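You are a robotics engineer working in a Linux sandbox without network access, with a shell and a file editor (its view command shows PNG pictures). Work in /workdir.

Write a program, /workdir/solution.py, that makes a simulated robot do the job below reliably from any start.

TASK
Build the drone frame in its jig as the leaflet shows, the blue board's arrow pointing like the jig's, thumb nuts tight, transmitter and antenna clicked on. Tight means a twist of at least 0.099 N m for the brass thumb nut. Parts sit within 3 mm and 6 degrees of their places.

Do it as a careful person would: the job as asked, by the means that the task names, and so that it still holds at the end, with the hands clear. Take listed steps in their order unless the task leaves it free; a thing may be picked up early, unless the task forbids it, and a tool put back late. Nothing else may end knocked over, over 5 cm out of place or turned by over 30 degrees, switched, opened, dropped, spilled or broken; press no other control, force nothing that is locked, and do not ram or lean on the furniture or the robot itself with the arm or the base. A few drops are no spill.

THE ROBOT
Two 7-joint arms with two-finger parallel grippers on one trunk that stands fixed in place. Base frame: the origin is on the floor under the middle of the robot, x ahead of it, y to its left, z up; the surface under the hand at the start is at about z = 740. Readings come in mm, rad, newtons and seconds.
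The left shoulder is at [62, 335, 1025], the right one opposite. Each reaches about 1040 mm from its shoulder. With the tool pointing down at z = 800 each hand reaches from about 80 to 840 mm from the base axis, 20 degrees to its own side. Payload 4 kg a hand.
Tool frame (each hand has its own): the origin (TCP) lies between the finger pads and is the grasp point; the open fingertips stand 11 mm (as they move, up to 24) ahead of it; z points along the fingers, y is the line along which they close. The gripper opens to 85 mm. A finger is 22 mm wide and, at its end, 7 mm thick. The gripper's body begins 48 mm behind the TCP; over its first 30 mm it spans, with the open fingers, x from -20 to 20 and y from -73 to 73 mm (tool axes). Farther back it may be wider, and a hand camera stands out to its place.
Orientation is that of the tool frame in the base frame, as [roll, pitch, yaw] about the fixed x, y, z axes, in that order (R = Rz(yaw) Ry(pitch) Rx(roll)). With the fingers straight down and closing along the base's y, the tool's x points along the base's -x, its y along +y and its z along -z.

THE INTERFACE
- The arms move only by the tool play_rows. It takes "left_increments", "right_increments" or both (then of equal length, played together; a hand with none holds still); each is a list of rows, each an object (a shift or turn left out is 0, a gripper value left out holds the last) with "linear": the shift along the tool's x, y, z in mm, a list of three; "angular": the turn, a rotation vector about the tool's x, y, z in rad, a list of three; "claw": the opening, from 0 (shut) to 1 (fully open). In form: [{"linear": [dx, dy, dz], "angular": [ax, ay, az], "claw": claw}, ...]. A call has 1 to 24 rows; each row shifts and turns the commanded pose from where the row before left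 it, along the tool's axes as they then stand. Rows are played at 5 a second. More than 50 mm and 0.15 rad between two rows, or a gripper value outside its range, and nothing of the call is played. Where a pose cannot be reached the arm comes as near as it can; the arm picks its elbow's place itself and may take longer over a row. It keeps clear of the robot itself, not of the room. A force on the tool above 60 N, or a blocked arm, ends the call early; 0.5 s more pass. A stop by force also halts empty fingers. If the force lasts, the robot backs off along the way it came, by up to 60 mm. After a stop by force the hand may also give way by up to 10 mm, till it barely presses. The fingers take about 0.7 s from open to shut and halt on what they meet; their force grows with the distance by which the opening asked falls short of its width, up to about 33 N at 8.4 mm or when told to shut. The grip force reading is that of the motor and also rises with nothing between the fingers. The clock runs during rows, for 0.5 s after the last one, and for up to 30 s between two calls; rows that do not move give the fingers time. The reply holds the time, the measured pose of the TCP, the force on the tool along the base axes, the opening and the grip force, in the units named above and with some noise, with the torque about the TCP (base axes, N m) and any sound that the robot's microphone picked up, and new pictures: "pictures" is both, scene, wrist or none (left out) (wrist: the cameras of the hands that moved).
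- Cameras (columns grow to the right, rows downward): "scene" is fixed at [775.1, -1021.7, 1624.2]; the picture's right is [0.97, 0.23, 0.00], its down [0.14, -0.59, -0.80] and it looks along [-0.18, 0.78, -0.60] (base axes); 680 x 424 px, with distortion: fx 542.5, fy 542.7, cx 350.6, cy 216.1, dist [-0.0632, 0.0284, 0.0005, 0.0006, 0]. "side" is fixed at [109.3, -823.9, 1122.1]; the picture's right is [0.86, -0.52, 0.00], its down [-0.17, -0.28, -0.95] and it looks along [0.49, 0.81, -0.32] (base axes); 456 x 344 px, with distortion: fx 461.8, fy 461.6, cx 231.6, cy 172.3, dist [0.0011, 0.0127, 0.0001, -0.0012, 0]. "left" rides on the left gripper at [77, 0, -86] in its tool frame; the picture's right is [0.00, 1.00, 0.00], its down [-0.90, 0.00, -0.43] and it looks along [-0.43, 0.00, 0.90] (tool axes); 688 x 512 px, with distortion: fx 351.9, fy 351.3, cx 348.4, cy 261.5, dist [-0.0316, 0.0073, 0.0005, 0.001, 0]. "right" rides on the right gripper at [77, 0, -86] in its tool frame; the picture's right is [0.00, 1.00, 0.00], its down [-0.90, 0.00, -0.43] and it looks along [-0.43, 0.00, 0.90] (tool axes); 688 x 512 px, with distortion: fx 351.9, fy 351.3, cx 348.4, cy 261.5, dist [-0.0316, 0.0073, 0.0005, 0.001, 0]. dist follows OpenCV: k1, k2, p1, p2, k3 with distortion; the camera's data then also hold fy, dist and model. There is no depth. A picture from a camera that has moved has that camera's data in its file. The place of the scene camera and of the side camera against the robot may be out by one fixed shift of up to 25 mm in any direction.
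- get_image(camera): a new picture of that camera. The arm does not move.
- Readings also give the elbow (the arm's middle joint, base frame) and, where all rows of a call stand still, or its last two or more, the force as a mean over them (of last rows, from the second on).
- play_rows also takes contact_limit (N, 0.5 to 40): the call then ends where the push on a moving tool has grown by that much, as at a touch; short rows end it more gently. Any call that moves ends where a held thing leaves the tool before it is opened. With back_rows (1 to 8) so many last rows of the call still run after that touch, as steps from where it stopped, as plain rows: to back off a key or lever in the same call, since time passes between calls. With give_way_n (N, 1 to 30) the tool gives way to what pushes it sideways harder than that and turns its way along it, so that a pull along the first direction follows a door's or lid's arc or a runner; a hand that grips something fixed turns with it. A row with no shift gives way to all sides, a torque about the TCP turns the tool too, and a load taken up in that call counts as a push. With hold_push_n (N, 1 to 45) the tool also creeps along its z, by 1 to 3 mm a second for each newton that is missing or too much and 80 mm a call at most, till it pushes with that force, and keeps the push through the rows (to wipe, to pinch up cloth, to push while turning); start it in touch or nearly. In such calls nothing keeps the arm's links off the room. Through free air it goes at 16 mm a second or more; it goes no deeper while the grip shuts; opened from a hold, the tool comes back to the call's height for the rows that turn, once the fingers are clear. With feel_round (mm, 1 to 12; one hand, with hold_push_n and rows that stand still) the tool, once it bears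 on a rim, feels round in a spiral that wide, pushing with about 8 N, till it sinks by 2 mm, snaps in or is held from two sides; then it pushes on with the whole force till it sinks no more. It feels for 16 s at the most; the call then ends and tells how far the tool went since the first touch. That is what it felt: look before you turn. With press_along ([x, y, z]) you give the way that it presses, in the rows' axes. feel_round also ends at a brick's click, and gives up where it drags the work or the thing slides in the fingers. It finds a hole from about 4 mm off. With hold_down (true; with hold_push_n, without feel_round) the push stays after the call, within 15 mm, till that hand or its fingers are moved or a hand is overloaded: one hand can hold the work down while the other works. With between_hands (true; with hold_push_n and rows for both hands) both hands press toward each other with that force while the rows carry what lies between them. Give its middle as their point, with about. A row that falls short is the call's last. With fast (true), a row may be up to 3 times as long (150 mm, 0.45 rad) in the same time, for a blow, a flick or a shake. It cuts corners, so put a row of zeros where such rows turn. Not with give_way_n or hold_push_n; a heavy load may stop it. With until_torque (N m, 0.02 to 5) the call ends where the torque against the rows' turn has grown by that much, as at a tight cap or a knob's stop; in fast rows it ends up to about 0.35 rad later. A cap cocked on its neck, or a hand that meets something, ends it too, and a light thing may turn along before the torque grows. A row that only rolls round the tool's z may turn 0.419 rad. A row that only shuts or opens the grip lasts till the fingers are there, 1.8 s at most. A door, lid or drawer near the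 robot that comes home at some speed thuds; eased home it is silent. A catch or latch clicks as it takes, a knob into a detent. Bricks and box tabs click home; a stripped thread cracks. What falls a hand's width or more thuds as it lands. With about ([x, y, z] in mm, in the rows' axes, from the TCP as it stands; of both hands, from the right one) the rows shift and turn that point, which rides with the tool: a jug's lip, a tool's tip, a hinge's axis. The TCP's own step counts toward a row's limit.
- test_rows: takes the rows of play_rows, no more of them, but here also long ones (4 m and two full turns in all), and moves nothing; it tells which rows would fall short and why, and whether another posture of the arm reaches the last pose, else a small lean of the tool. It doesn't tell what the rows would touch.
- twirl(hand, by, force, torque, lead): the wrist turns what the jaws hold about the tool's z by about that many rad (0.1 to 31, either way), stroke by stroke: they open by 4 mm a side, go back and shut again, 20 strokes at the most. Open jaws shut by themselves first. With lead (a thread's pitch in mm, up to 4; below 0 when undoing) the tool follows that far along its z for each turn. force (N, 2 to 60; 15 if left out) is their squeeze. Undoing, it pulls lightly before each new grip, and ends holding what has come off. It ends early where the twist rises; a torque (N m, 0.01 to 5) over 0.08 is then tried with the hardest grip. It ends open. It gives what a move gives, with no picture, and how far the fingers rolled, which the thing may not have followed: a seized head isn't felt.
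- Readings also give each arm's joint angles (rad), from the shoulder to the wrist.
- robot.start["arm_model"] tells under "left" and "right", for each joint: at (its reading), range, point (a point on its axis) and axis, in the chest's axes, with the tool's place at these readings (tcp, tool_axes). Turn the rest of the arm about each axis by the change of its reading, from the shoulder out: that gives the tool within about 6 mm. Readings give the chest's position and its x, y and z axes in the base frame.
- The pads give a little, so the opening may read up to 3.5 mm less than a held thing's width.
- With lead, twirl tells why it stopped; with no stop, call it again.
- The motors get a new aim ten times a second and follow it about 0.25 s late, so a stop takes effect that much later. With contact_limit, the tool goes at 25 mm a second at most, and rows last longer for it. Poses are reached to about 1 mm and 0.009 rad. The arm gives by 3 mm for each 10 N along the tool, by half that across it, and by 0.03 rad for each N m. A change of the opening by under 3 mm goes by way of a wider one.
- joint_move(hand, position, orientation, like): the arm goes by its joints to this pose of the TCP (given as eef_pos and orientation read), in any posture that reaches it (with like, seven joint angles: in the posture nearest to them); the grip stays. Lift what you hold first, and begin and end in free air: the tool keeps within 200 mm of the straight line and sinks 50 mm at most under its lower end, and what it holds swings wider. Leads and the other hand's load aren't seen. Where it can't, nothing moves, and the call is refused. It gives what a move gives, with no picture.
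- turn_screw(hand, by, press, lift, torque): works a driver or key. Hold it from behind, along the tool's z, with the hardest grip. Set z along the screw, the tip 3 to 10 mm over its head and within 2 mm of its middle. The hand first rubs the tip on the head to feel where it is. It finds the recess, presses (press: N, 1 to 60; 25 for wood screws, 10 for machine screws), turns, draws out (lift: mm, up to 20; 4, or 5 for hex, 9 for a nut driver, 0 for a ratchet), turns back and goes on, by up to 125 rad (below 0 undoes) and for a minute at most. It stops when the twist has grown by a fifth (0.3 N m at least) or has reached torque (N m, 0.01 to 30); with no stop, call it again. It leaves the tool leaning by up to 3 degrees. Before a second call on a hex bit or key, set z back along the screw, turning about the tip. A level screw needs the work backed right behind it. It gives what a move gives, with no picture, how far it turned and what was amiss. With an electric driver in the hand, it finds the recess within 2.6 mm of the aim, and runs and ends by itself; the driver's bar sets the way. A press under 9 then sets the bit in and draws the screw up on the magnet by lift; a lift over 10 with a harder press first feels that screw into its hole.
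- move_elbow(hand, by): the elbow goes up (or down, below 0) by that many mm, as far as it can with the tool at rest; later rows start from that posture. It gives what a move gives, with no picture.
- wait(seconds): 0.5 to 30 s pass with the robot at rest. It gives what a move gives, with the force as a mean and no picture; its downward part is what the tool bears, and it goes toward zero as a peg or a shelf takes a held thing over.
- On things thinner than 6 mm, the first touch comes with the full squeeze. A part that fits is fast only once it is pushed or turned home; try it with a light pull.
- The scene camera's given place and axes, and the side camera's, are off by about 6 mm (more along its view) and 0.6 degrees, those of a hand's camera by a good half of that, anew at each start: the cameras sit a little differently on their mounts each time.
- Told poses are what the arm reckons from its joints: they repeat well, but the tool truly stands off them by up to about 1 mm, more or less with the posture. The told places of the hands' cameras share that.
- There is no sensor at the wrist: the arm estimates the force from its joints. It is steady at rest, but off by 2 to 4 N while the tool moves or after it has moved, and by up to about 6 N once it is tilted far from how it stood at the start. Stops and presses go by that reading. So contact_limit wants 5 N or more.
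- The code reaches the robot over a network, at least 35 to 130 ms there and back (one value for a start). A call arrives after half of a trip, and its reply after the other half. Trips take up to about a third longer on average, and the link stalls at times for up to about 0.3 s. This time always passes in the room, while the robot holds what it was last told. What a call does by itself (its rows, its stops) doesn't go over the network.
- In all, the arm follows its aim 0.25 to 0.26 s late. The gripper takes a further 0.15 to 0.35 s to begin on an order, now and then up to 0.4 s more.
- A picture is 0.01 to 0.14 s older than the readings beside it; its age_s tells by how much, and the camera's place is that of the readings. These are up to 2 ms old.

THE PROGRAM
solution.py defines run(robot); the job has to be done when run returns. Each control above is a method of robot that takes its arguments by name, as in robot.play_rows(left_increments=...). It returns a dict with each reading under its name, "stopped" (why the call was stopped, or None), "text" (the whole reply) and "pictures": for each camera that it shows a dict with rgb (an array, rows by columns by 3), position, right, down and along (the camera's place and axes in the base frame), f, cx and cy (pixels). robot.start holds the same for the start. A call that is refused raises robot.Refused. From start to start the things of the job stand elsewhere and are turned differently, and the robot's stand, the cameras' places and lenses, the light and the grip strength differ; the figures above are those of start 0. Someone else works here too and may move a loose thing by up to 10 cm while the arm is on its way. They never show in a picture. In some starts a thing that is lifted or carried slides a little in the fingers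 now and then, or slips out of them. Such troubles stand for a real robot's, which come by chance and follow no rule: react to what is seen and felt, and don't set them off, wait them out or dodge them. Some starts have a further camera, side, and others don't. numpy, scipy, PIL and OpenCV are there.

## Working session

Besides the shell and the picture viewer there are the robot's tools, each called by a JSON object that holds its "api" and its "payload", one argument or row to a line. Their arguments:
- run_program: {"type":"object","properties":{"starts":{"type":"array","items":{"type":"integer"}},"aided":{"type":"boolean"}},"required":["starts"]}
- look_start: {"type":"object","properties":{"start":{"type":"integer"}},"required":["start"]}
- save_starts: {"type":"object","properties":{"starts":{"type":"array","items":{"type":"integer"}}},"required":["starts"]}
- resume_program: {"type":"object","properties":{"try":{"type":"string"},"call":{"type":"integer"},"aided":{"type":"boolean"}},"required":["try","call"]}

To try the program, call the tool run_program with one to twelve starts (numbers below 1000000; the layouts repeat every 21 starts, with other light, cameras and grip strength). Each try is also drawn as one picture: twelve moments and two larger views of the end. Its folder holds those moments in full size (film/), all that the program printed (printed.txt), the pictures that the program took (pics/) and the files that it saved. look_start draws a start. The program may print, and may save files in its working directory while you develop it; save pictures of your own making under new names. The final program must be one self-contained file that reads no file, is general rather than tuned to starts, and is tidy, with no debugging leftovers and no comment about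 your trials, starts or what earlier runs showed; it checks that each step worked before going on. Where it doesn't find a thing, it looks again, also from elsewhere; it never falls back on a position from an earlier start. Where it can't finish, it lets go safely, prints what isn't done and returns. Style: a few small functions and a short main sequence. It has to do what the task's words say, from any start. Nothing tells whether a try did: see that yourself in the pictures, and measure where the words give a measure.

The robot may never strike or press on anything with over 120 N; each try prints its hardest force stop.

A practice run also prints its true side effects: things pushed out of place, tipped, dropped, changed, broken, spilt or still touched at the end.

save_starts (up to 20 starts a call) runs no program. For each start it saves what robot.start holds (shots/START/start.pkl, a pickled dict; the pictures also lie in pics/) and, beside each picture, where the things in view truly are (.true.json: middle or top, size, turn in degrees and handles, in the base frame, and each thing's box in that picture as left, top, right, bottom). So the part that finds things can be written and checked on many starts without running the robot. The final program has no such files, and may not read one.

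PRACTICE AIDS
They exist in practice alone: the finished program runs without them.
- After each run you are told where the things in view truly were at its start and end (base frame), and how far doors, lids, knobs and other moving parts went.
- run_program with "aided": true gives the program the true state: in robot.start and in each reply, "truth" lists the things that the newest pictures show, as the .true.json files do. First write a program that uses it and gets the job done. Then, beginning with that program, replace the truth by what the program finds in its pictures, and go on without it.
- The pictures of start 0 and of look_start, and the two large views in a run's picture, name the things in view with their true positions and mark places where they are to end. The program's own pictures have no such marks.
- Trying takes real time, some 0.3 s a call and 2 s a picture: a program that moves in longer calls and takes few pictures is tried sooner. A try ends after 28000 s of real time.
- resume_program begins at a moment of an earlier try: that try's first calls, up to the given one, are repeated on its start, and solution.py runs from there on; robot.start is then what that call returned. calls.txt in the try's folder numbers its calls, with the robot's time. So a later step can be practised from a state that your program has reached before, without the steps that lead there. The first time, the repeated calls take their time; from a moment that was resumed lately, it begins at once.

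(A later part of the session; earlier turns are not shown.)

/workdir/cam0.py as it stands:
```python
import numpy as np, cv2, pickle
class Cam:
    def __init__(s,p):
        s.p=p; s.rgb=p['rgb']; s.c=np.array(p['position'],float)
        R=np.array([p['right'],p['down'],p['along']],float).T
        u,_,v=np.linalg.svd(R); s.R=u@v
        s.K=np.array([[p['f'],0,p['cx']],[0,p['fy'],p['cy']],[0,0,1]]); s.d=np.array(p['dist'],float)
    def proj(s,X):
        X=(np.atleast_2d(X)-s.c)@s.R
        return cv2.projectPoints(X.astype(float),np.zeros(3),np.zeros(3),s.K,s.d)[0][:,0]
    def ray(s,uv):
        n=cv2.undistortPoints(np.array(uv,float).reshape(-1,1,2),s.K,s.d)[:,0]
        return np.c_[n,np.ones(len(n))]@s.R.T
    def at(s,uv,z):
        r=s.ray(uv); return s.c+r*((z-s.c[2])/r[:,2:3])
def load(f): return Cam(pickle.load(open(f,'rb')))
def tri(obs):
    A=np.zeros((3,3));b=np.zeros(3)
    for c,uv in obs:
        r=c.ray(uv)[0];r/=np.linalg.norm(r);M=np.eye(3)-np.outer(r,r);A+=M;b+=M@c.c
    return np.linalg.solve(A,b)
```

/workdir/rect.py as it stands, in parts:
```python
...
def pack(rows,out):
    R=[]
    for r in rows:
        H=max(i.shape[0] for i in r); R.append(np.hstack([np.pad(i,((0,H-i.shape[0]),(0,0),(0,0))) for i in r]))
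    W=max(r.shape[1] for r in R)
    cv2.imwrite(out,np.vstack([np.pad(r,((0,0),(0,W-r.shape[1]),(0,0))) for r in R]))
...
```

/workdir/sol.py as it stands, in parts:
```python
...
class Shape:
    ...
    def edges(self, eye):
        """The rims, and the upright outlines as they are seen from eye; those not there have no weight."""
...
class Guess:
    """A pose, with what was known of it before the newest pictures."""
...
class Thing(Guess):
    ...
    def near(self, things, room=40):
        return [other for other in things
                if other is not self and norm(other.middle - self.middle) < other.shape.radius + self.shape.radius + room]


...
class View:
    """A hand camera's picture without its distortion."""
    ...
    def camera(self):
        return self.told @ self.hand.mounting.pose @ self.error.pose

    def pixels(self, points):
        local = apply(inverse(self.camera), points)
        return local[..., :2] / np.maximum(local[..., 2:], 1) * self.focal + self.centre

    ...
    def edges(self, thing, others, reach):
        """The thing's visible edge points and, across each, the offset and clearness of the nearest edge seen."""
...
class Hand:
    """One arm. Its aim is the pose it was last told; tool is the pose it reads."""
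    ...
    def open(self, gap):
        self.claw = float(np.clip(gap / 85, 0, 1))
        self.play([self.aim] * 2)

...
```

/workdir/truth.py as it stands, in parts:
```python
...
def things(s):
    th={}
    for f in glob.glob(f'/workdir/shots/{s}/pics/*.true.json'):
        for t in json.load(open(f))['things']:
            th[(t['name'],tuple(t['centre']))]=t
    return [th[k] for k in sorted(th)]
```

{"api": "run_program", "payload": {
  "starts": [105,106,107,108,109,110,111,112,113,114]
}}

```text
start 105: the program ran to its end; ended at 49 s after 40 calls; force stops 0; side effects: none; picture: runs/009_start105/film.png
truly, at the start (base frame, mm): bottom plate middle [419.0, 146.0, 770.0], turned -169.0 degrees; middle plate middle [455.0, 264.0, 751.0], turned 174.0 degrees; top plate middle [673.0, 354.0, 754.0], turned -92.0 degrees; orange motor arm middle [515.0, -140.0, 757.0], turned -88.0 degrees; orange motor arm middle [595.0, -118.0, 757.0], turned -120.0 degrees; silver motor arm middle [362.0, -96.0, 757.0], turned -68.0 degrees; silver motor arm middle [688.0, -138.0, 757.0], turned -92.0 degrees; purple spacer middle [654.0, -377.0, 755.0], turned -144.0 degrees; purple spacer middle [792.0, -128.0, 755.0], turned 69.0 degrees; purple spacer middle [455.0, -277.0, 763.0], turned -1.0 degrees; purple spacer middle [670.0, 25.0, 764.0], turned -99.0 degrees; red speed controller middle [508.0, 450.0, 754.0], turned -72.0 degrees; blue flight controller middle [342.0, 458.0, 744.0], turned -177.0 degrees; orange camera middle [787.0, 472.0, 750.0], turned -151.0 degrees; brass thumb nut middle [760.0, -348.0, 745.0], turned -49.0 degrees; brass thumb nut middle [352.0, -318.0, 745.0], turned 34.0 degrees
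truly, at the end (base frame, mm): bottom plate middle [419.0, 146.0, 770.0], turned -169.0 degrees; middle plate middle [455.0, 264.0, 751.0], turned 174.0 degrees; top plate middle [673.0, 354.0, 754.0], turned -92.0 degrees; orange motor arm middle [515.0, -140.0, 757.0], turned -88.0 degrees; orange motor arm middle [595.0, -118.0, 757.0], turned -120.0 degrees; silver motor arm middle [362.0, -96.0, 757.0], turned -68.0 degrees; silver motor arm middle [688.0, -138.0, 757.0], turned -92.0 degrees; purple spacer middle [654.0, -377.0, 755.0], turned -144.0 degrees; purple spacer middle [792.0, -128.0, 755.0], turned 69.0 degrees; purple spacer middle [455.0, -277.0, 763.0], turned -1.0 degrees; purple spacer middle [670.0, 25.0, 764.0], turned -99.0 degrees; red speed controller middle [508.0, 450.0, 754.0], turned -72.0 degrees; blue flight controller middle [342.0, 458.0, 744.0], turned -177.0 degrees; orange camera middle [787.0, 472.0, 750.0], turned -151.0 degrees; brass thumb nut middle [760.0, -348.0, 745.0], turned -49.0 degrees; brass thumb nut middle [352.0, -318.0, 745.0], turned 34.0 degrees

start 106: the program ran to its end; ended at 47 s after 40 calls; force stops 0; side effects: none; picture: runs/009_start106/film.png
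truly, at the start (base frame, mm): bottom plate middle [382.0, 197.0, 765.0], turned -47.0 degrees; middle plate middle [633.0, 220.0, 765.0], turned 23.0 degrees; top plate middle [659.0, 242.0, 754.0], turned -78.0 degrees; orange motor arm middle [401.0, 36.0, 757.0], turned 100.0 degrees; orange motor arm middle [548.0, -324.0, 757.0], turned 26.0 degrees; silver motor arm middle [388.0, -102.0, 757.0], turned -22.0 degrees; silver motor arm middle [652.0, -283.0, 757.0], turned -83.0 degrees; purple spacer middle [402.0, -316.0, 755.0], turned -159.0 degrees; purple spacer middle [710.0, -278.0, 755.0], turned -41.0 degrees; purple spacer middle [671.0, -373.0, 755.0], turned -116.0 degrees; purple spacer middle [625.0, -444.0, 763.0], turned 15.0 degrees; red speed controller middle [469.0, 373.0, 754.0], turned -88.0 degrees; blue flight controller middle [749.0, 94.0, 744.0], turned -64.0 degrees; orange camera middle [793.0, 185.0, 750.0], turned 8.0 degrees; brass thumb nut middle [638.0, -56.0, 754.0], turned -69.0 degrees; brass thumb nut middle [397.0, -210.0, 745.0], turned -46.0 degrees
truly, at the end (base frame, mm): bottom plate middle [382.0, 197.0, 765.0], turned -47.0 degrees; middle plate middle [633.0, 220.0, 765.0], turned 23.0 degrees; top plate middle [659.0, 242.0, 754.0], turned -78.0 degrees; orange motor arm middle [401.0, 36.0, 757.0], turned 100.0 degrees; orange motor arm middle [548.0, -324.0, 757.0], turned 26.0 degrees; silver motor arm middle [388.0, -102.0, 757.0], turned -22.0 degrees; silver motor arm middle [652.0, -283.0, 757.0], turned -83.0 degrees; purple spacer middle [402.0, -316.0, 755.0], turned -159.0 degrees; purple spacer middle [710.0, -278.0, 755.0], turned -41.0 degrees; purple spacer middle [671.0, -373.0, 755.0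], turned -116.0 degrees; purple spacer middle [625.0, -444.0, 763.0], turned 15.0 degrees; red speed controller middle [469.0, 373.0, 754.0], turned -88.0 degrees; blue flight controller middle [749.0, 94.0, 744.0], turned -64.0 degrees; orange camera middle [793.0, 185.0, 750.0], turned 8.0 degrees; brass thumb nut middle [638.0, -56.0, 754.0], turned -69.0 degrees; brass thumb nut middle [397.0, -210.0, 745.0], turned -46.0 degrees

start 107: the program ran to its end; ended at 51 s after 40 calls; force stops 0; side effects: none; picture: runs/009_start107/film.png
truly, at the start (base frame, mm): bottom plate middle [452.0, 237.0, 770.0], turned 2.0 degrees; middle plate middle [677.0, 336.0, 764.0], turned -163.0 degrees; top plate middle [722.0, 372.0, 754.0], turned -91.0 degrees; orange motor arm middle [606.0, -320.0, 757.0], turned -180.0 degrees; orange motor arm middle [463.0, 103.0, 757.0], turned 91.0 degrees; silver motor arm middle [611.0, -119.0, 757.0], turned -94.0 degrees; silver motor arm middle [788.0, -167.0, 757.0], turned -6.0 degrees; purple spacer middle [526.0, -270.0, 755.0], turned 9.0 degrees; purple spacer middle [616.0, -232.0, 763.0], turned -147.0 degrees; purple spacer middle [336.0, -163.0, 755.0], turned 170.0 degrees; purple spacer middle [669.0, -55.0, 755.0], turned 61.0 degrees; red speed controller middle [460.0, 493.0, 754.0], turned -89.0 degrees; blue flight controller middle [722.0, 474.0, 744.0], turned -157.0 degrees; orange camera middle [371.0, 389.0, 750.0], turned 101.0 degrees; brass thumb nut middle [445.0, -26.0, 745.0], turned -102.0 degrees; brass thumb nut middle [421.0, -86.0, 745.0], turned 153.0 degrees
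truly, at the end (base frame, mm): bottom plate middle [452.0, 237.0, 770.0], turned 2.0 degrees; middle plate middle [677.0, 336.0, 764.0], turned -163.0 degrees; top plate middle [722.0, 372.0, 754.0], turned -91.0 degrees; orange motor arm middle [606.0, -320.0, 757.0], turned -180.0 degrees; orange motor arm middle [463.0, 103.0, 757.0], turned 91.0 degrees; silver motor arm middle [611.0, -119.0, 757.0], turned -94.0 degrees; silver motor arm middle [788.0, -167.0, 757.0], turned -6.0 degrees; purple spacer middle [526.0, -270.0, 755.0], turned 9.0 degrees; purple spacer middle [616.0, -232.0, 763.0], turned -147.0 degrees; purple spacer middle [336.0, -163.0, 755.0], turned 170.0 degrees; purple spacer middle [669.0, -55.0, 755.0], turned 61.0 degrees; red speed controller middle [460.0, 493.0, 754.0], turned -89.0 degrees; blue flight controller middle [722.0, 474.0, 744.0], turned -157.0 degrees; orange camera middle [371.0, 389.0, 750.0], turned 101.0 degrees; brass thumb nut middle [445.0, -26.0, 745.0], turned -102.0 degrees; brass thumb nut middle [421.0, -86.0, 745.0], turned 153.0 degrees

start 108: the program ran to its end; ended at 50 s after 40 calls; force stops 0; side effects: none; picture: runs/009_start108/film.png
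truly, at the start (base frame, mm): bottom plate middle [398.0, 135.0, 770.0], turned -28.0 degrees; middle plate middle [394.0, 369.0, 751.0], turned -99.0 degrees; top plate middle [721.0, 332.0, 754.0], turned -97.0 degrees; orange motor arm middle [655.0, -123.0, 757.0], turned -116.0 degrees; orange motor arm middle [317.0, -49.0, 757.0], turned 44.0 degrees; silver motor arm middle [363.0, -210.0, 757.0], turned 50.0 degrees; silver motor arm middle [743.0, 178.0, 757.0], turned 95.0 degrees; purple spacer middle [813.0, -210.0, 755.0], turned 94.0 degrees; purple spacer middle [480.0, -374.0, 755.0], turned -69.0 degrees; purple spacer middle [665.0, 14.0, 764.0], turned -9.0 degrees; purple spacer middle [442.0, -221.0, 755.0], turned -3.0 degrees; red speed controller middle [447.0, 490.0, 754.0], turned -88.0 degrees; blue flight controller middle [761.0, 515.0, 744.0], turned 72.0 degrees; orange camera middle [683.0, 495.0, 750.0], turned -172.0 degrees; brass thumb nut middle [687.0, -308.0, 753.0], turned -61.0 degrees; brass thumb nut middle [745.0, -133.0, 745.0], turned -53.0 degrees
truly, at the end (base frame, mm): bottom plate middle [398.0, 135.0, 770.0], turned -28.0 degrees; middle plate middle [394.0, 369.0, 751.0], turned -99.0 degrees; top plate middle [721.0, 332.0, 754.0], turned -97.0 degrees; orange motor arm middle [655.0, -123.0, 757.0], turned -116.0 degrees; orange motor arm middle [317.0, -49.0, 757.0], turned 44.0 degrees; silver motor arm middle [363.0, -210.0, 757.0], turned 50.0 degrees; silver motor arm middle [743.0, 178.0, 757.0], turned 95.0 degrees; purple spacer middle [813.0, -210.0, 755.0], turned 94.0 degrees; purple spacer middle [480.0, -374.0, 755.0], turned -69.0 degrees; purple spacer middle [665.0, 14.0, 764.0], turned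 -9.0 degrees; purple spacer middle [442.0, -221.0, 755.0], turned -3.0 degrees; red speed controller middle [447.0, 490.0, 754.0], turned -88.0 degrees; blue flight controller middle [761.0, 515.0, 744.0], turned 72.0 degrees; orange camera middle [683.0, 495.0, 750.0], turned -172.0 degrees; brass thumb nut middle [687.0, -308.0, 753.0], turned -61.0 degrees; brass thumb nut middle [745.0, -133.0, 745.0], turned -53.0 degrees

start 109: the program ran to its end; ended at 48 s after 40 calls; force stops 0; side effects: none; picture: runs/009_start109/film.png
truly, at the start (base frame, mm): bottom plate middle [398.0, 44.0, 765.0], turned 76.0 degrees; middle plate middle [511.0, 206.0, 763.0], turned 100.0 degrees; top plate middle [672.0, 200.0, 754.0], turned -91.0 degrees; orange motor arm middle [460.0, -238.0, 757.0], turned 27.0 degrees; orange motor arm middle [556.0, -523.0, 757.0], turned -153.0 degrees; silver motor arm middle [590.0, -266.0, 757.0], turned 75.0 degrees; silver motor arm middle [665.0, -290.0, 757.0], turned -95.0 degrees; purple spacer middle [321.0, -441.0, 755.0], turned 142.0 degrees; purple spacer middle [372.0, -398.0, 755.0], turned 4.0 degrees; purple spacer middle [528.0, -325.0, 755.0], turned 158.0 degrees; purple spacer middle [499.0, -319.0, 755.0], turned -102.0 degrees; red speed controller middle [581.0, 376.0, 754.0], turned -85.0 degrees; blue flight controller middle [863.0, 284.0, 744.0], turned -62.0 degrees; orange camera middle [750.0, 227.0, 750.0], turned 11.0 degrees; brass thumb nut middle [741.0, -202.0, 745.0], turned 7.0 degrees; brass thumb nut middle [810.0, -410.0, 745.0], turned -19.0 degrees
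truly, at the end (base frame, mm): bottom plate middle [398.0, 44.0, 765.0], turned 76.0 degrees; middle plate middle [511.0, 206.0, 763.0], turned 100.0 degrees; top plate middle [672.0, 200.0, 754.0], turned -91.0 degrees; orange motor arm middle [460.0, -238.0, 757.0], turned 27.0 degrees; orange motor arm middle [556.0, -523.0, 757.0], turned -153.0 degrees; silver motor arm middle [590.0, -266.0, 757.0], turned 75.0 degrees; silver motor arm middle [665.0, -290.0, 757.0], turned -95.0 degrees; purple spacer middle [321.0, -441.0, 755.0], turned 142.0 degrees; purple spacer middle [372.0, -398.0, 755.0], turned 4.0 degrees; purple spacer middle [528.0, -325.0, 755.0], turned 158.0 degrees; purple spacer middle [499.0, -319.0, 755.0], turned -102.0 degrees; red speed controller middle [581.0, 376.0, 754.0], turned -85.0 degrees; blue flight controller middle [863.0, 284.0, 744.0], turned -62.0 degrees; orange camera middle [750.0, 227.0, 750.0], turned 11.0 degrees; brass thumb nut middle [741.0, -202.0, 745.0], turned 7.0 degrees; brass thumb nut middle [810.0, -410.0, 745.0], turned -19.0 degrees

start 110: the program ran to its end; ended at 50 s after 40 calls; force stops 0; side effects: none; picture: runs/009_start110/film.png
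truly, at the start (base frame, mm): bottom plate middle [499.0, 244.0, 772.0], turned 38.0 degrees; middle plate middle [716.0, 281.0, 765.0], turned 104.0 degrees; top plate middle [716.0, 330.0, 754.0], turned -89.0 degrees; orange motor arm middle [611.0, -172.0, 757.0], turned 93.0 degrees; orange motor arm middle [381.0, 59.0, 757.0], turned 54.0 degrees; silver motor arm middle [414.0, -95.0, 757.0], turned -17.0 degrees; silver motor arm middle [690.0, -160.0, 757.0], turned -97.0 degrees; purple spacer middle [407.0, -232.0, 755.0], turned 18.0 degrees; purple spacer middle [496.0, -399.0, 755.0], turned -95.0 degrees; purple spacer middle [350.0, -202.0, 755.0], turned -137.0 degrees; purple spacer middle [627.0, -298.0, 763.0], turned 112.0 degrees; red speed controller middle [574.0, 460.0, 754.0], turned -99.0 degrees; blue flight controller middle [833.0, 414.0, 744.0], turned -115.0 degrees; orange camera middle [345.0, 344.0, 750.0], turned -16.0 degrees; brass thumb nut middle [765.0, -377.0, 745.0], turned -13.0 degrees; brass thumb nut middle [785.0, -182.0, 745.0], turned 91.0 degrees
truly, at the end (base frame, mm): bottom plate middle [499.0, 244.0, 772.0], turned 38.0 degrees; middle plate middle [716.0, 281.0, 765.0], turned 104.0 degrees; top plate middle [716.0, 330.0, 754.0], turned -89.0 degrees; orange motor arm middle [611.0, -172.0, 757.0], turned 93.0 degrees; orange motor arm middle [381.0, 59.0, 757.0], turned 54.0 degrees; silver motor arm middle [414.0, -95.0, 757.0], turned -17.0 degrees; silver motor arm middle [690.0, -160.0, 757.0], turned -97.0 degrees; purple spacer middle [407.0, -232.0, 755.0], turned 18.0 degrees; purple spacer middle [496.0, -399.0, 755.0], turned -95.0 degrees; purple spacer middle [350.0, -202.0, 755.0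], turned -137.0 degrees; purple spacer middle [627.0, -298.0, 763.0], turned 112.0 degrees; red speed controller middle [574.0, 460.0, 754.0], turned -99.0 degrees; blue flight controller middle [833.0, 414.0, 744.0], turned -115.0 degrees; orange camera middle [345.0, 344.0, 750.0], turned -16.0 degrees; brass thumb nut middle [765.0, -377.0, 745.0], turned -13.0 degrees; brass thumb nut middle [785.0, -182.0, 745.0], turned 91.0 degrees

start 111: the program ran to its end; ended at 49 s after 40 calls; force stops 0; side effects: none; picture: runs/009_start111/film.png
truly, at the start (base frame, mm): bottom plate middle [426.0, 128.0, 771.0], turned -95.0 degrees; middle plate middle [546.0, 167.0, 763.0], turned 102.0 degrees; top plate middle [672.0, 145.0, 754.0], turned -90.0 degrees; orange motor arm middle [688.0, -262.0, 757.0], turned -111.0 degrees; orange motor arm middle [400.0, -153.0, 757.0], turned 26.0 degrees; silver motor arm middle [430.0, -64.0, 757.0], turned -9.0 degrees; silver motor arm middle [765.0, -252.0, 757.0], turned 93.0 degrees; purple spacer middle [631.0, -171.0, 764.0], turned -14.0 degrees; purple spacer middle [491.0, -145.0, 755.0], turned -150.0 degrees; purple spacer middle [795.0, -367.0, 755.0], turned 16.0 degrees; purple spacer middle [515.0, -294.0, 755.0], turned -101.0 degrees; red speed controller middle [548.0, 313.0, 754.0], turned -91.0 degrees; blue flight controller middle [740.0, 338.0, 744.0], turned -78.0 degrees; orange camera middle [959.0, 233.0, 750.0], turned -35.0 degrees; brass thumb nut middle [513.0, -398.0, 753.0], turned 76.0 degrees; brass thumb nut middle [724.0, -519.0, 745.0], turned -37.0 degrees
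truly, at the end (base frame, mm): bottom plate middle [426.0, 128.0, 771.0], turned -95.0 degrees; middle plate middle [546.0, 167.0, 763.0], turned 102.0 degrees; top plate middle [672.0, 145.0, 754.0], turned -90.0 degrees; orange motor arm middle [688.0, -262.0, 757.0], turned -111.0 degrees; orange motor arm middle [400.0, -153.0, 757.0], turned 26.0 degrees; silver motor arm middle [430.0, -64.0, 757.0], turned -9.0 degrees; silver motor arm middle [765.0, -252.0, 757.0], turned 93.0 degrees; purple spacer middle [631.0, -171.0, 764.0], turned -14.0 degrees; purple spacer middle [491.0, -145.0, 755.0], turned -150.0 degrees; purple spacer middle [795.0, -367.0, 755.0], turned 16.0 degrees; purple spacer middle [515.0, -294.0, 755.0], turned -101.0 degrees; red speed controller middle [548.0, 313.0, 754.0], turned -91.0 degrees; blue flight controller middle [740.0, 338.0, 744.0], turned -78.0 degrees; orange camera middle [959.0, 233.0, 750.0], turned -35.0 degrees; brass thumb nut middle [513.0, -398.0, 753.0], turned 76.0 degrees; brass thumb nut middle [724.0, -519.0, 745.0], turned -37.0 degrees

start 112: the program ran to its end; ended at 50 s after 40 calls; force stops 0; side effects: none; picture: runs/009_start112/film.png
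truly, at the start (base frame, mm): bottom plate middle [455.0, 236.0, 765.0], turned 84.0 degrees; middle plate middle [724.0, 339.0, 764.0], turned -18.0 degrees; top plate middle [764.0, 332.0, 754.0], turned -103.0 degrees; orange motor arm middle [352.0, -297.0, 757.0], turned 54.0 degrees; orange motor arm middle [653.0, -112.0, 757.0], turned -45.0 degrees; silver motor arm middle [694.0, -377.0, 757.0], turned 20.0 degrees; silver motor arm middle [426.0, -1.0, 757.0], turned 141.0 degrees; purple spacer middle [720.0, -304.0, 763.0], turned 3.0 degrees; purple spacer middle [582.0, -339.0, 755.0], turned -134.0 degrees; purple spacer middle [496.0, -131.0, 755.0], turned 89.0 degrees; purple spacer middle [447.0, -213.0, 755.0], turned 162.0 degrees; red speed controller middle [523.0, 498.0, 754.0], turned -113.0 degrees; blue flight controller middle [722.0, 233.0, 749.0], turned -165.0 degrees; orange camera middle [838.0, 484.0, 750.0], turned -7.0 degrees; brass thumb nut middle [488.0, -340.0, 745.0], turned 120.0 degrees; brass thumb nut middle [733.0, -215.0, 747.0], turned 43.0 degrees
truly, at the end (base frame, mm): bottom plate middle [455.0, 236.0, 765.0], turned 84.0 degrees; middle plate middle [724.0, 339.0, 764.0], turned -18.0 degrees; top plate middle [764.0, 332.0, 754.0], turned -103.0 degrees; orange motor arm middle [352.0, -297.0, 757.0], turned 54.0 degrees; orange motor arm middle [653.0, -112.0, 757.0], turned -45.0 degrees; silver motor arm middle [694.0, -377.0, 757.0], turned 20.0 degrees; silver motor arm middle [426.0, -1.0, 757.0], turned 141.0 degrees; purple spacer middle [720.0, -304.0, 763.0], turned 3.0 degrees; purple spacer middle [582.0, -339.0, 755.0], turned -134.0 degrees; purple spacer middle [496.0, -131.0, 755.0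], turned 89.0 degrees; purple spacer middle [447.0, -213.0, 755.0], turned 162.0 degrees; red speed controller middle [523.0, 498.0, 754.0], turned -113.0 degrees; blue flight controller middle [722.0, 233.0, 749.0], turned -165.0 degrees; orange camera middle [838.0, 484.0, 750.0], turned -7.0 degrees; brass thumb nut middle [488.0, -340.0, 745.0], turned 120.0 degrees; brass thumb nut middle [733.0, -215.0, 747.0], turned 43.0 degrees

start 113: the program ran to its end; ended at 50 s after 40 calls; force stops 0; side effects: none; picture: runs/009_start113/film.png
truly, at the start (base frame, mm): bottom plate middle [449.0, 143.0, 765.0], turned 120.0 degrees; middle plate middle [641.0, 379.0, 765.0], turned 26.0 degrees; top plate middle [694.0, 333.0, 754.0], turned -110.0 degrees; orange motor arm middle [481.0, -124.0, 757.0], turned 95.0 degrees; orange motor arm middle [831.0, -209.0, 757.0], turned 62.0 degrees; silver motor arm middle [613.0, -111.0, 757.0], turned -95.0 degrees; silver motor arm middle [733.0, -77.0, 757.0], turned -175.0 degrees; purple spacer middle [636.0, -288.0, 764.0], turned 85.0 degrees; purple spacer middle [419.0, -60.0, 755.0], turned 140.0 degrees; purple spacer middle [676.0, -357.0, 755.0], turned 21.0 degrees; purple spacer middle [683.0, -143.0, 755.0], turned -87.0 degrees; red speed controller middle [503.0, 507.0, 754.0], turned -93.0 degrees; blue flight controller middle [689.0, 227.0, 752.0], turned -64.0 degrees; orange camera middle [862.0, 451.0, 750.0], turned 41.0 degrees; brass thumb nut middle [622.0, -343.0, 745.0], turned 77.0 degrees; brass thumb nut middle [800.0, -24.0, 745.0], turned -152.0 degrees
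truly, at the end (base frame, mm): bottom plate middle [449.0, 143.0, 765.0], turned 120.0 degrees; middle plate middle [641.0, 379.0, 765.0], turned 26.0 degrees; top plate middle [694.0, 333.0, 754.0], turned -110.0 degrees; orange motor arm middle [481.0, -124.0, 757.0], turned 95.0 degrees; orange motor arm middle [831.0, -209.0, 757.0], turned 62.0 degrees; silver motor arm middle [613.0, -111.0, 757.0], turned -95.0 degrees; silver motor arm middle [733.0, -77.0, 757.0], turned -175.0 degrees; purple spacer middle [636.0, -288.0, 764.0], turned 85.0 degrees; purple spacer middle [419.0, -60.0, 755.0], turned 140.0 degrees; purple spacer middle [676.0, -357.0, 755.0], turned 21.0 degrees; purple spacer middle [683.0, -143.0, 755.0], turned -87.0 degrees; red speed controller middle [503.0, 507.0, 754.0], turned -93.0 degrees; blue flight controller middle [689.0, 227.0, 752.0], turned -64.0 degrees; orange camera middle [862.0, 451.0, 750.0], turned 41.0 degrees; brass thumb nut middle [690.0, 169.0, 754.0], turned -178.0 degrees; video transmitter middle [790.0, 459.0, 748.0], turned 65.0 degrees

start 114: the program ran to its end; ended at 52 s after 40 calls; force stops 0; side effects: none; picture: runs/009_start114/film.png
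truly, at the start (base frame, mm): bottom plate middle [398.0, 321.0, 773.0], turned -163.0 degrees; middle plate middle [731.0, 417.0, 758.0], turned 177.0 degrees; top plate middle [650.0, 341.0, 754.0], turned -89.0 degrees; orange motor arm middle [275.0, -226.0, 757.0], turned -125.0 degrees; orange motor arm middle [377.0, 83.0, 757.0], turned 70.0 degrees; silver motor arm middle [336.0, -53.0, 757.0], turned 16.0 degrees; silver motor arm middle [639.0, -116.0, 757.0], turned -133.0 degrees; purple spacer middle [758.0, -183.0, 755.0], turned -153.0 degrees; purple spacer middle [834.0, -144.0, 755.0], turned 59.0 degrees; purple spacer middle [544.0, -191.0, 755.0], turned -34.0 degrees; purple spacer middle [385.0, -115.0, 755.0], turned -141.0 degrees; red speed controller middle [485.0, 453.0, 754.0], turned -80.0 degrees; blue flight controller middle [326.0, 424.0, 744.0], turned -46.0 degrees; orange camera middle [825.0, 502.0, 750.0], turned -116.0 degrees; brass thumb nut middle [551.0, -57.0, 745.0], turned 145.0 degrees; brass thumb nut middle [653.0, -305.0, 753.0], turned -109.0 degrees
truly, at the end (base frame, mm): bottom plate middle [398.0, 321.0, 773.0], turned -163.0 degrees; middle plate middle [731.0, 417.0, 758.0], turned 177.0 degrees; top plate middle [650.0, 341.0, 754.0], turned -89.0 degrees; orange motor arm middle [275.0, -226.0, 757.0], turned -125.0 degrees; orange motor arm middle [377.0, 83.0, 757.0], turned 70.0 degrees; silver motor arm middle [336.0, -53.0, 757.0], turned 16.0 degrees; silver motor arm middle [639.0, -116.0, 757.0], turned -133.0 degrees; purple spacer middle [834.0, -144.0, 755.0], turned 59.0 degrees; purple spacer middle [544.0, -191.0, 755.0], turned -34.0 degrees; purple spacer middle [385.0, -115.0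, 755.0], turned -141.0 degrees; red speed controller middle [485.0, 453.0, 754.0], turned -80.0 degrees; blue flight controller middle [326.0, 424.0, 744.0], turned -46.0 degrees; orange camera middle [825.0, 502.0, 750.0], turned -116.0 degrees; brass thumb nut middle [399.0, -257.0, 745.0], turned -59.0 degrees; video transmitter middle [434.0, 216.0, 748.0], turned 131.0 degrees; red antenna middle [725.0, -87.0, 769.0], turned 136.0 degrees
```

```bash
cd /workdir; ls runs/009_start113 | tr '\n' ' '; cut -c1-170 runs/009_start113/log.txt | sed -n 1,14p; cat > off.py <<'E'
# offline helpers
import sol, pickle, glob, types, time
from sol import *
from rect import pack
sol.trace=lambda *a: None
fmt=sol._fmt
def views(run, which=None, hands=None):
    hands={} if hands is None else hands; out=[]
    fs=sorted(glob.glob(f'/workdir/runs/{run}/v[0-9]*.pkl')) if which is None else [f'/workdir/runs/{run}/v{i:03d}.pkl' for i in which]
    for f in fs:
        d=pickle.load(open(f,'rb')); p=d['picture']; p['rgb']=cv2.imdecode(p['rgb'],1)
        h=hands.setdefault(d['side'],Hand.__new__(Hand))
        if not hasattr(h,'side'):
            h.side=d['side']; h.mount=d['mount']; h.mounting=Guess(d['mounting'],1e-4,1e-6); h.shoulder=np.array([61,335 if h.side=='left' else -335,1025.]); h.grey=d.get('grey')
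        h.gap=d['gap']; out.append(View(h,p))
    return out
def bgr(v,gamma=0.8): return (255*v.rgb.clip(0,1)**gamma).astype(np.uint8)[...,::-1].copy()
def overlay(v,things,others=(),centre=None,half=None,size=400):
    if half is None: A=np.array([[size/688,0,0],[0,size/688,0]]); wh=(size,size*512//688)
    else:
        c=v.pixels(things[0].middle if centre is None else centre); s=size/2/half; A=np.array([[s,0,size/2-s*c[0]],[0,s,size/2-s*c[1]]]); wh=(size,size)
    im=cv2.warpAffine(bgr(v),A,wh,flags=cv2.INTER_CUBIC)
    for t in things:
        pts=v.edges(t,t.near([*things,*others]),2)[0]
        for p in v.pixels(pts): cv2.circle(im,tuple(np.int32((p@A[:,:2].T+A[:,2])*16)),9,(0,255,0),-1,cv2.LINE_AA,4)
    return im
def grid(ims,n,out='/workdir/view/a.png'): pack([ims[i:i+n] for i in range(0,len(ims),n)],out)
E
python - <<'E'
from off import *
vs=views('009_start113')
ims=[cv2.resize(bgr(v,1)[::-1,::-1],(470,350),interpolation=cv2.INTER_AREA) for v in vs]
grid([ims[i] for i in (2,3,9,8,1,4,10,7,0,5,11,6)],4)
E
```

```text
calls.txt film film.png log.txt pics printed.txt solution.py v001.pkl v002.pkl v003.pkl v004.pkl v005.pkl v006.pkl v007.pkl v008.pkl v009.pkl v010.pkl v011.pkl v012.pkl     5.0    . l 22  [380.20 489.40 979.80 y0.2 l-0.2,0.2] e(0.20 0.25 -0.20 -0.21 0.23 0.23) g85.2 F[0.9, -0.8, 1.3] q7 0.148  {"left joints allow a turn about the tool's 
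   10.0    . r 22  [379.10 -503.20 980.70 y-0.1 l-0.1,0.0] e(-0.90 -0.25 0.70 -0.09 0.00 -0.11) g85.2 F[-0.7, 0.2, 0.3] q7 0.494  {"right joints allow a turn about the to
   11.2    . l 2  [318.70 428.90 981.50 y0.0 l0.3,-0.2] e(-0.20 -0.77 -0.19 0.32 -0.23 0.00) g85.2 F[2.4, 0.6, 0.0] q7 0.541  {"left joints allow a turn about the tool's 
   11.9    . l 1  [318.80 429.10 981.70 y0.0 l0.2,-0.1] e(0.04 -0.03 0.14 0.08 -0.02 -0.00) g85.2 F[1.5, 0.4, 0.0] q7 0.536  {"left joints allow a turn about the tool's z
   11.9    # picture 1
   14.3    . l 6  [579.60 429.30 981.00 y-0.0 l0.1,0.2] e(0.70 -0.37 -0.69 0.09 0.17 -0.00) g85.2 F[-0.5, -0.2, -1.3] q7 -0.187  {"left joints allow a turn about the tool
   15.0    . l 1  [578.80 429.40 981.40 y-0.1 l0.2,-0.0] e(-0.59 -0.01 0.19 0.17 -0.07 -0.11) g85.2 F[0.9, -0.7, 0.1] q7 -0.187  {"left joints allow a turn about the tool
   15.0    # picture 2
   17.3    . l 4  [744.80 429.80 953.90 y-0.0 l-0.1,-25.7] e(-0.07 0.13 1.10 -0.08 0.06 -0.04) g85.2 F[0.9, 1.0, 1.2] q7 -0.279  {"left joints allow a turn about the tool
   18.8    . l 1  [744.80 429.70 953.90 y-0.0 l-0.1,-25.7] e(-0.02 -0.06 0.33 -0.05 0.03 -0.02) g85.2 F[0.6, 0.6, 0.7] q7 -0.279  {"left joints allow a turn about the too
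   18.8    # picture 3
   21.0    . l 7  [734.30 140.40 946.30 y0.3 l0.2,-28.5] e(-0.08 0.73 -0.48 0.08 0.17 0.27) g85.2 F[-0.5, 2.1, 1.5] q7 -0.916  {"left joints allow a turn about the tool's
   21.8    . l 1  [733.90 140.20 946.50 y0.1 l-0.0,-28.5] e(-0.42 0.02 0.05 -0.11 0.10 -0.04) g85.2 F[1.0, -0.7, 0.6] q7 -0.915  {"left joints allow a turn about the tool
   21.8    # picture 4
```

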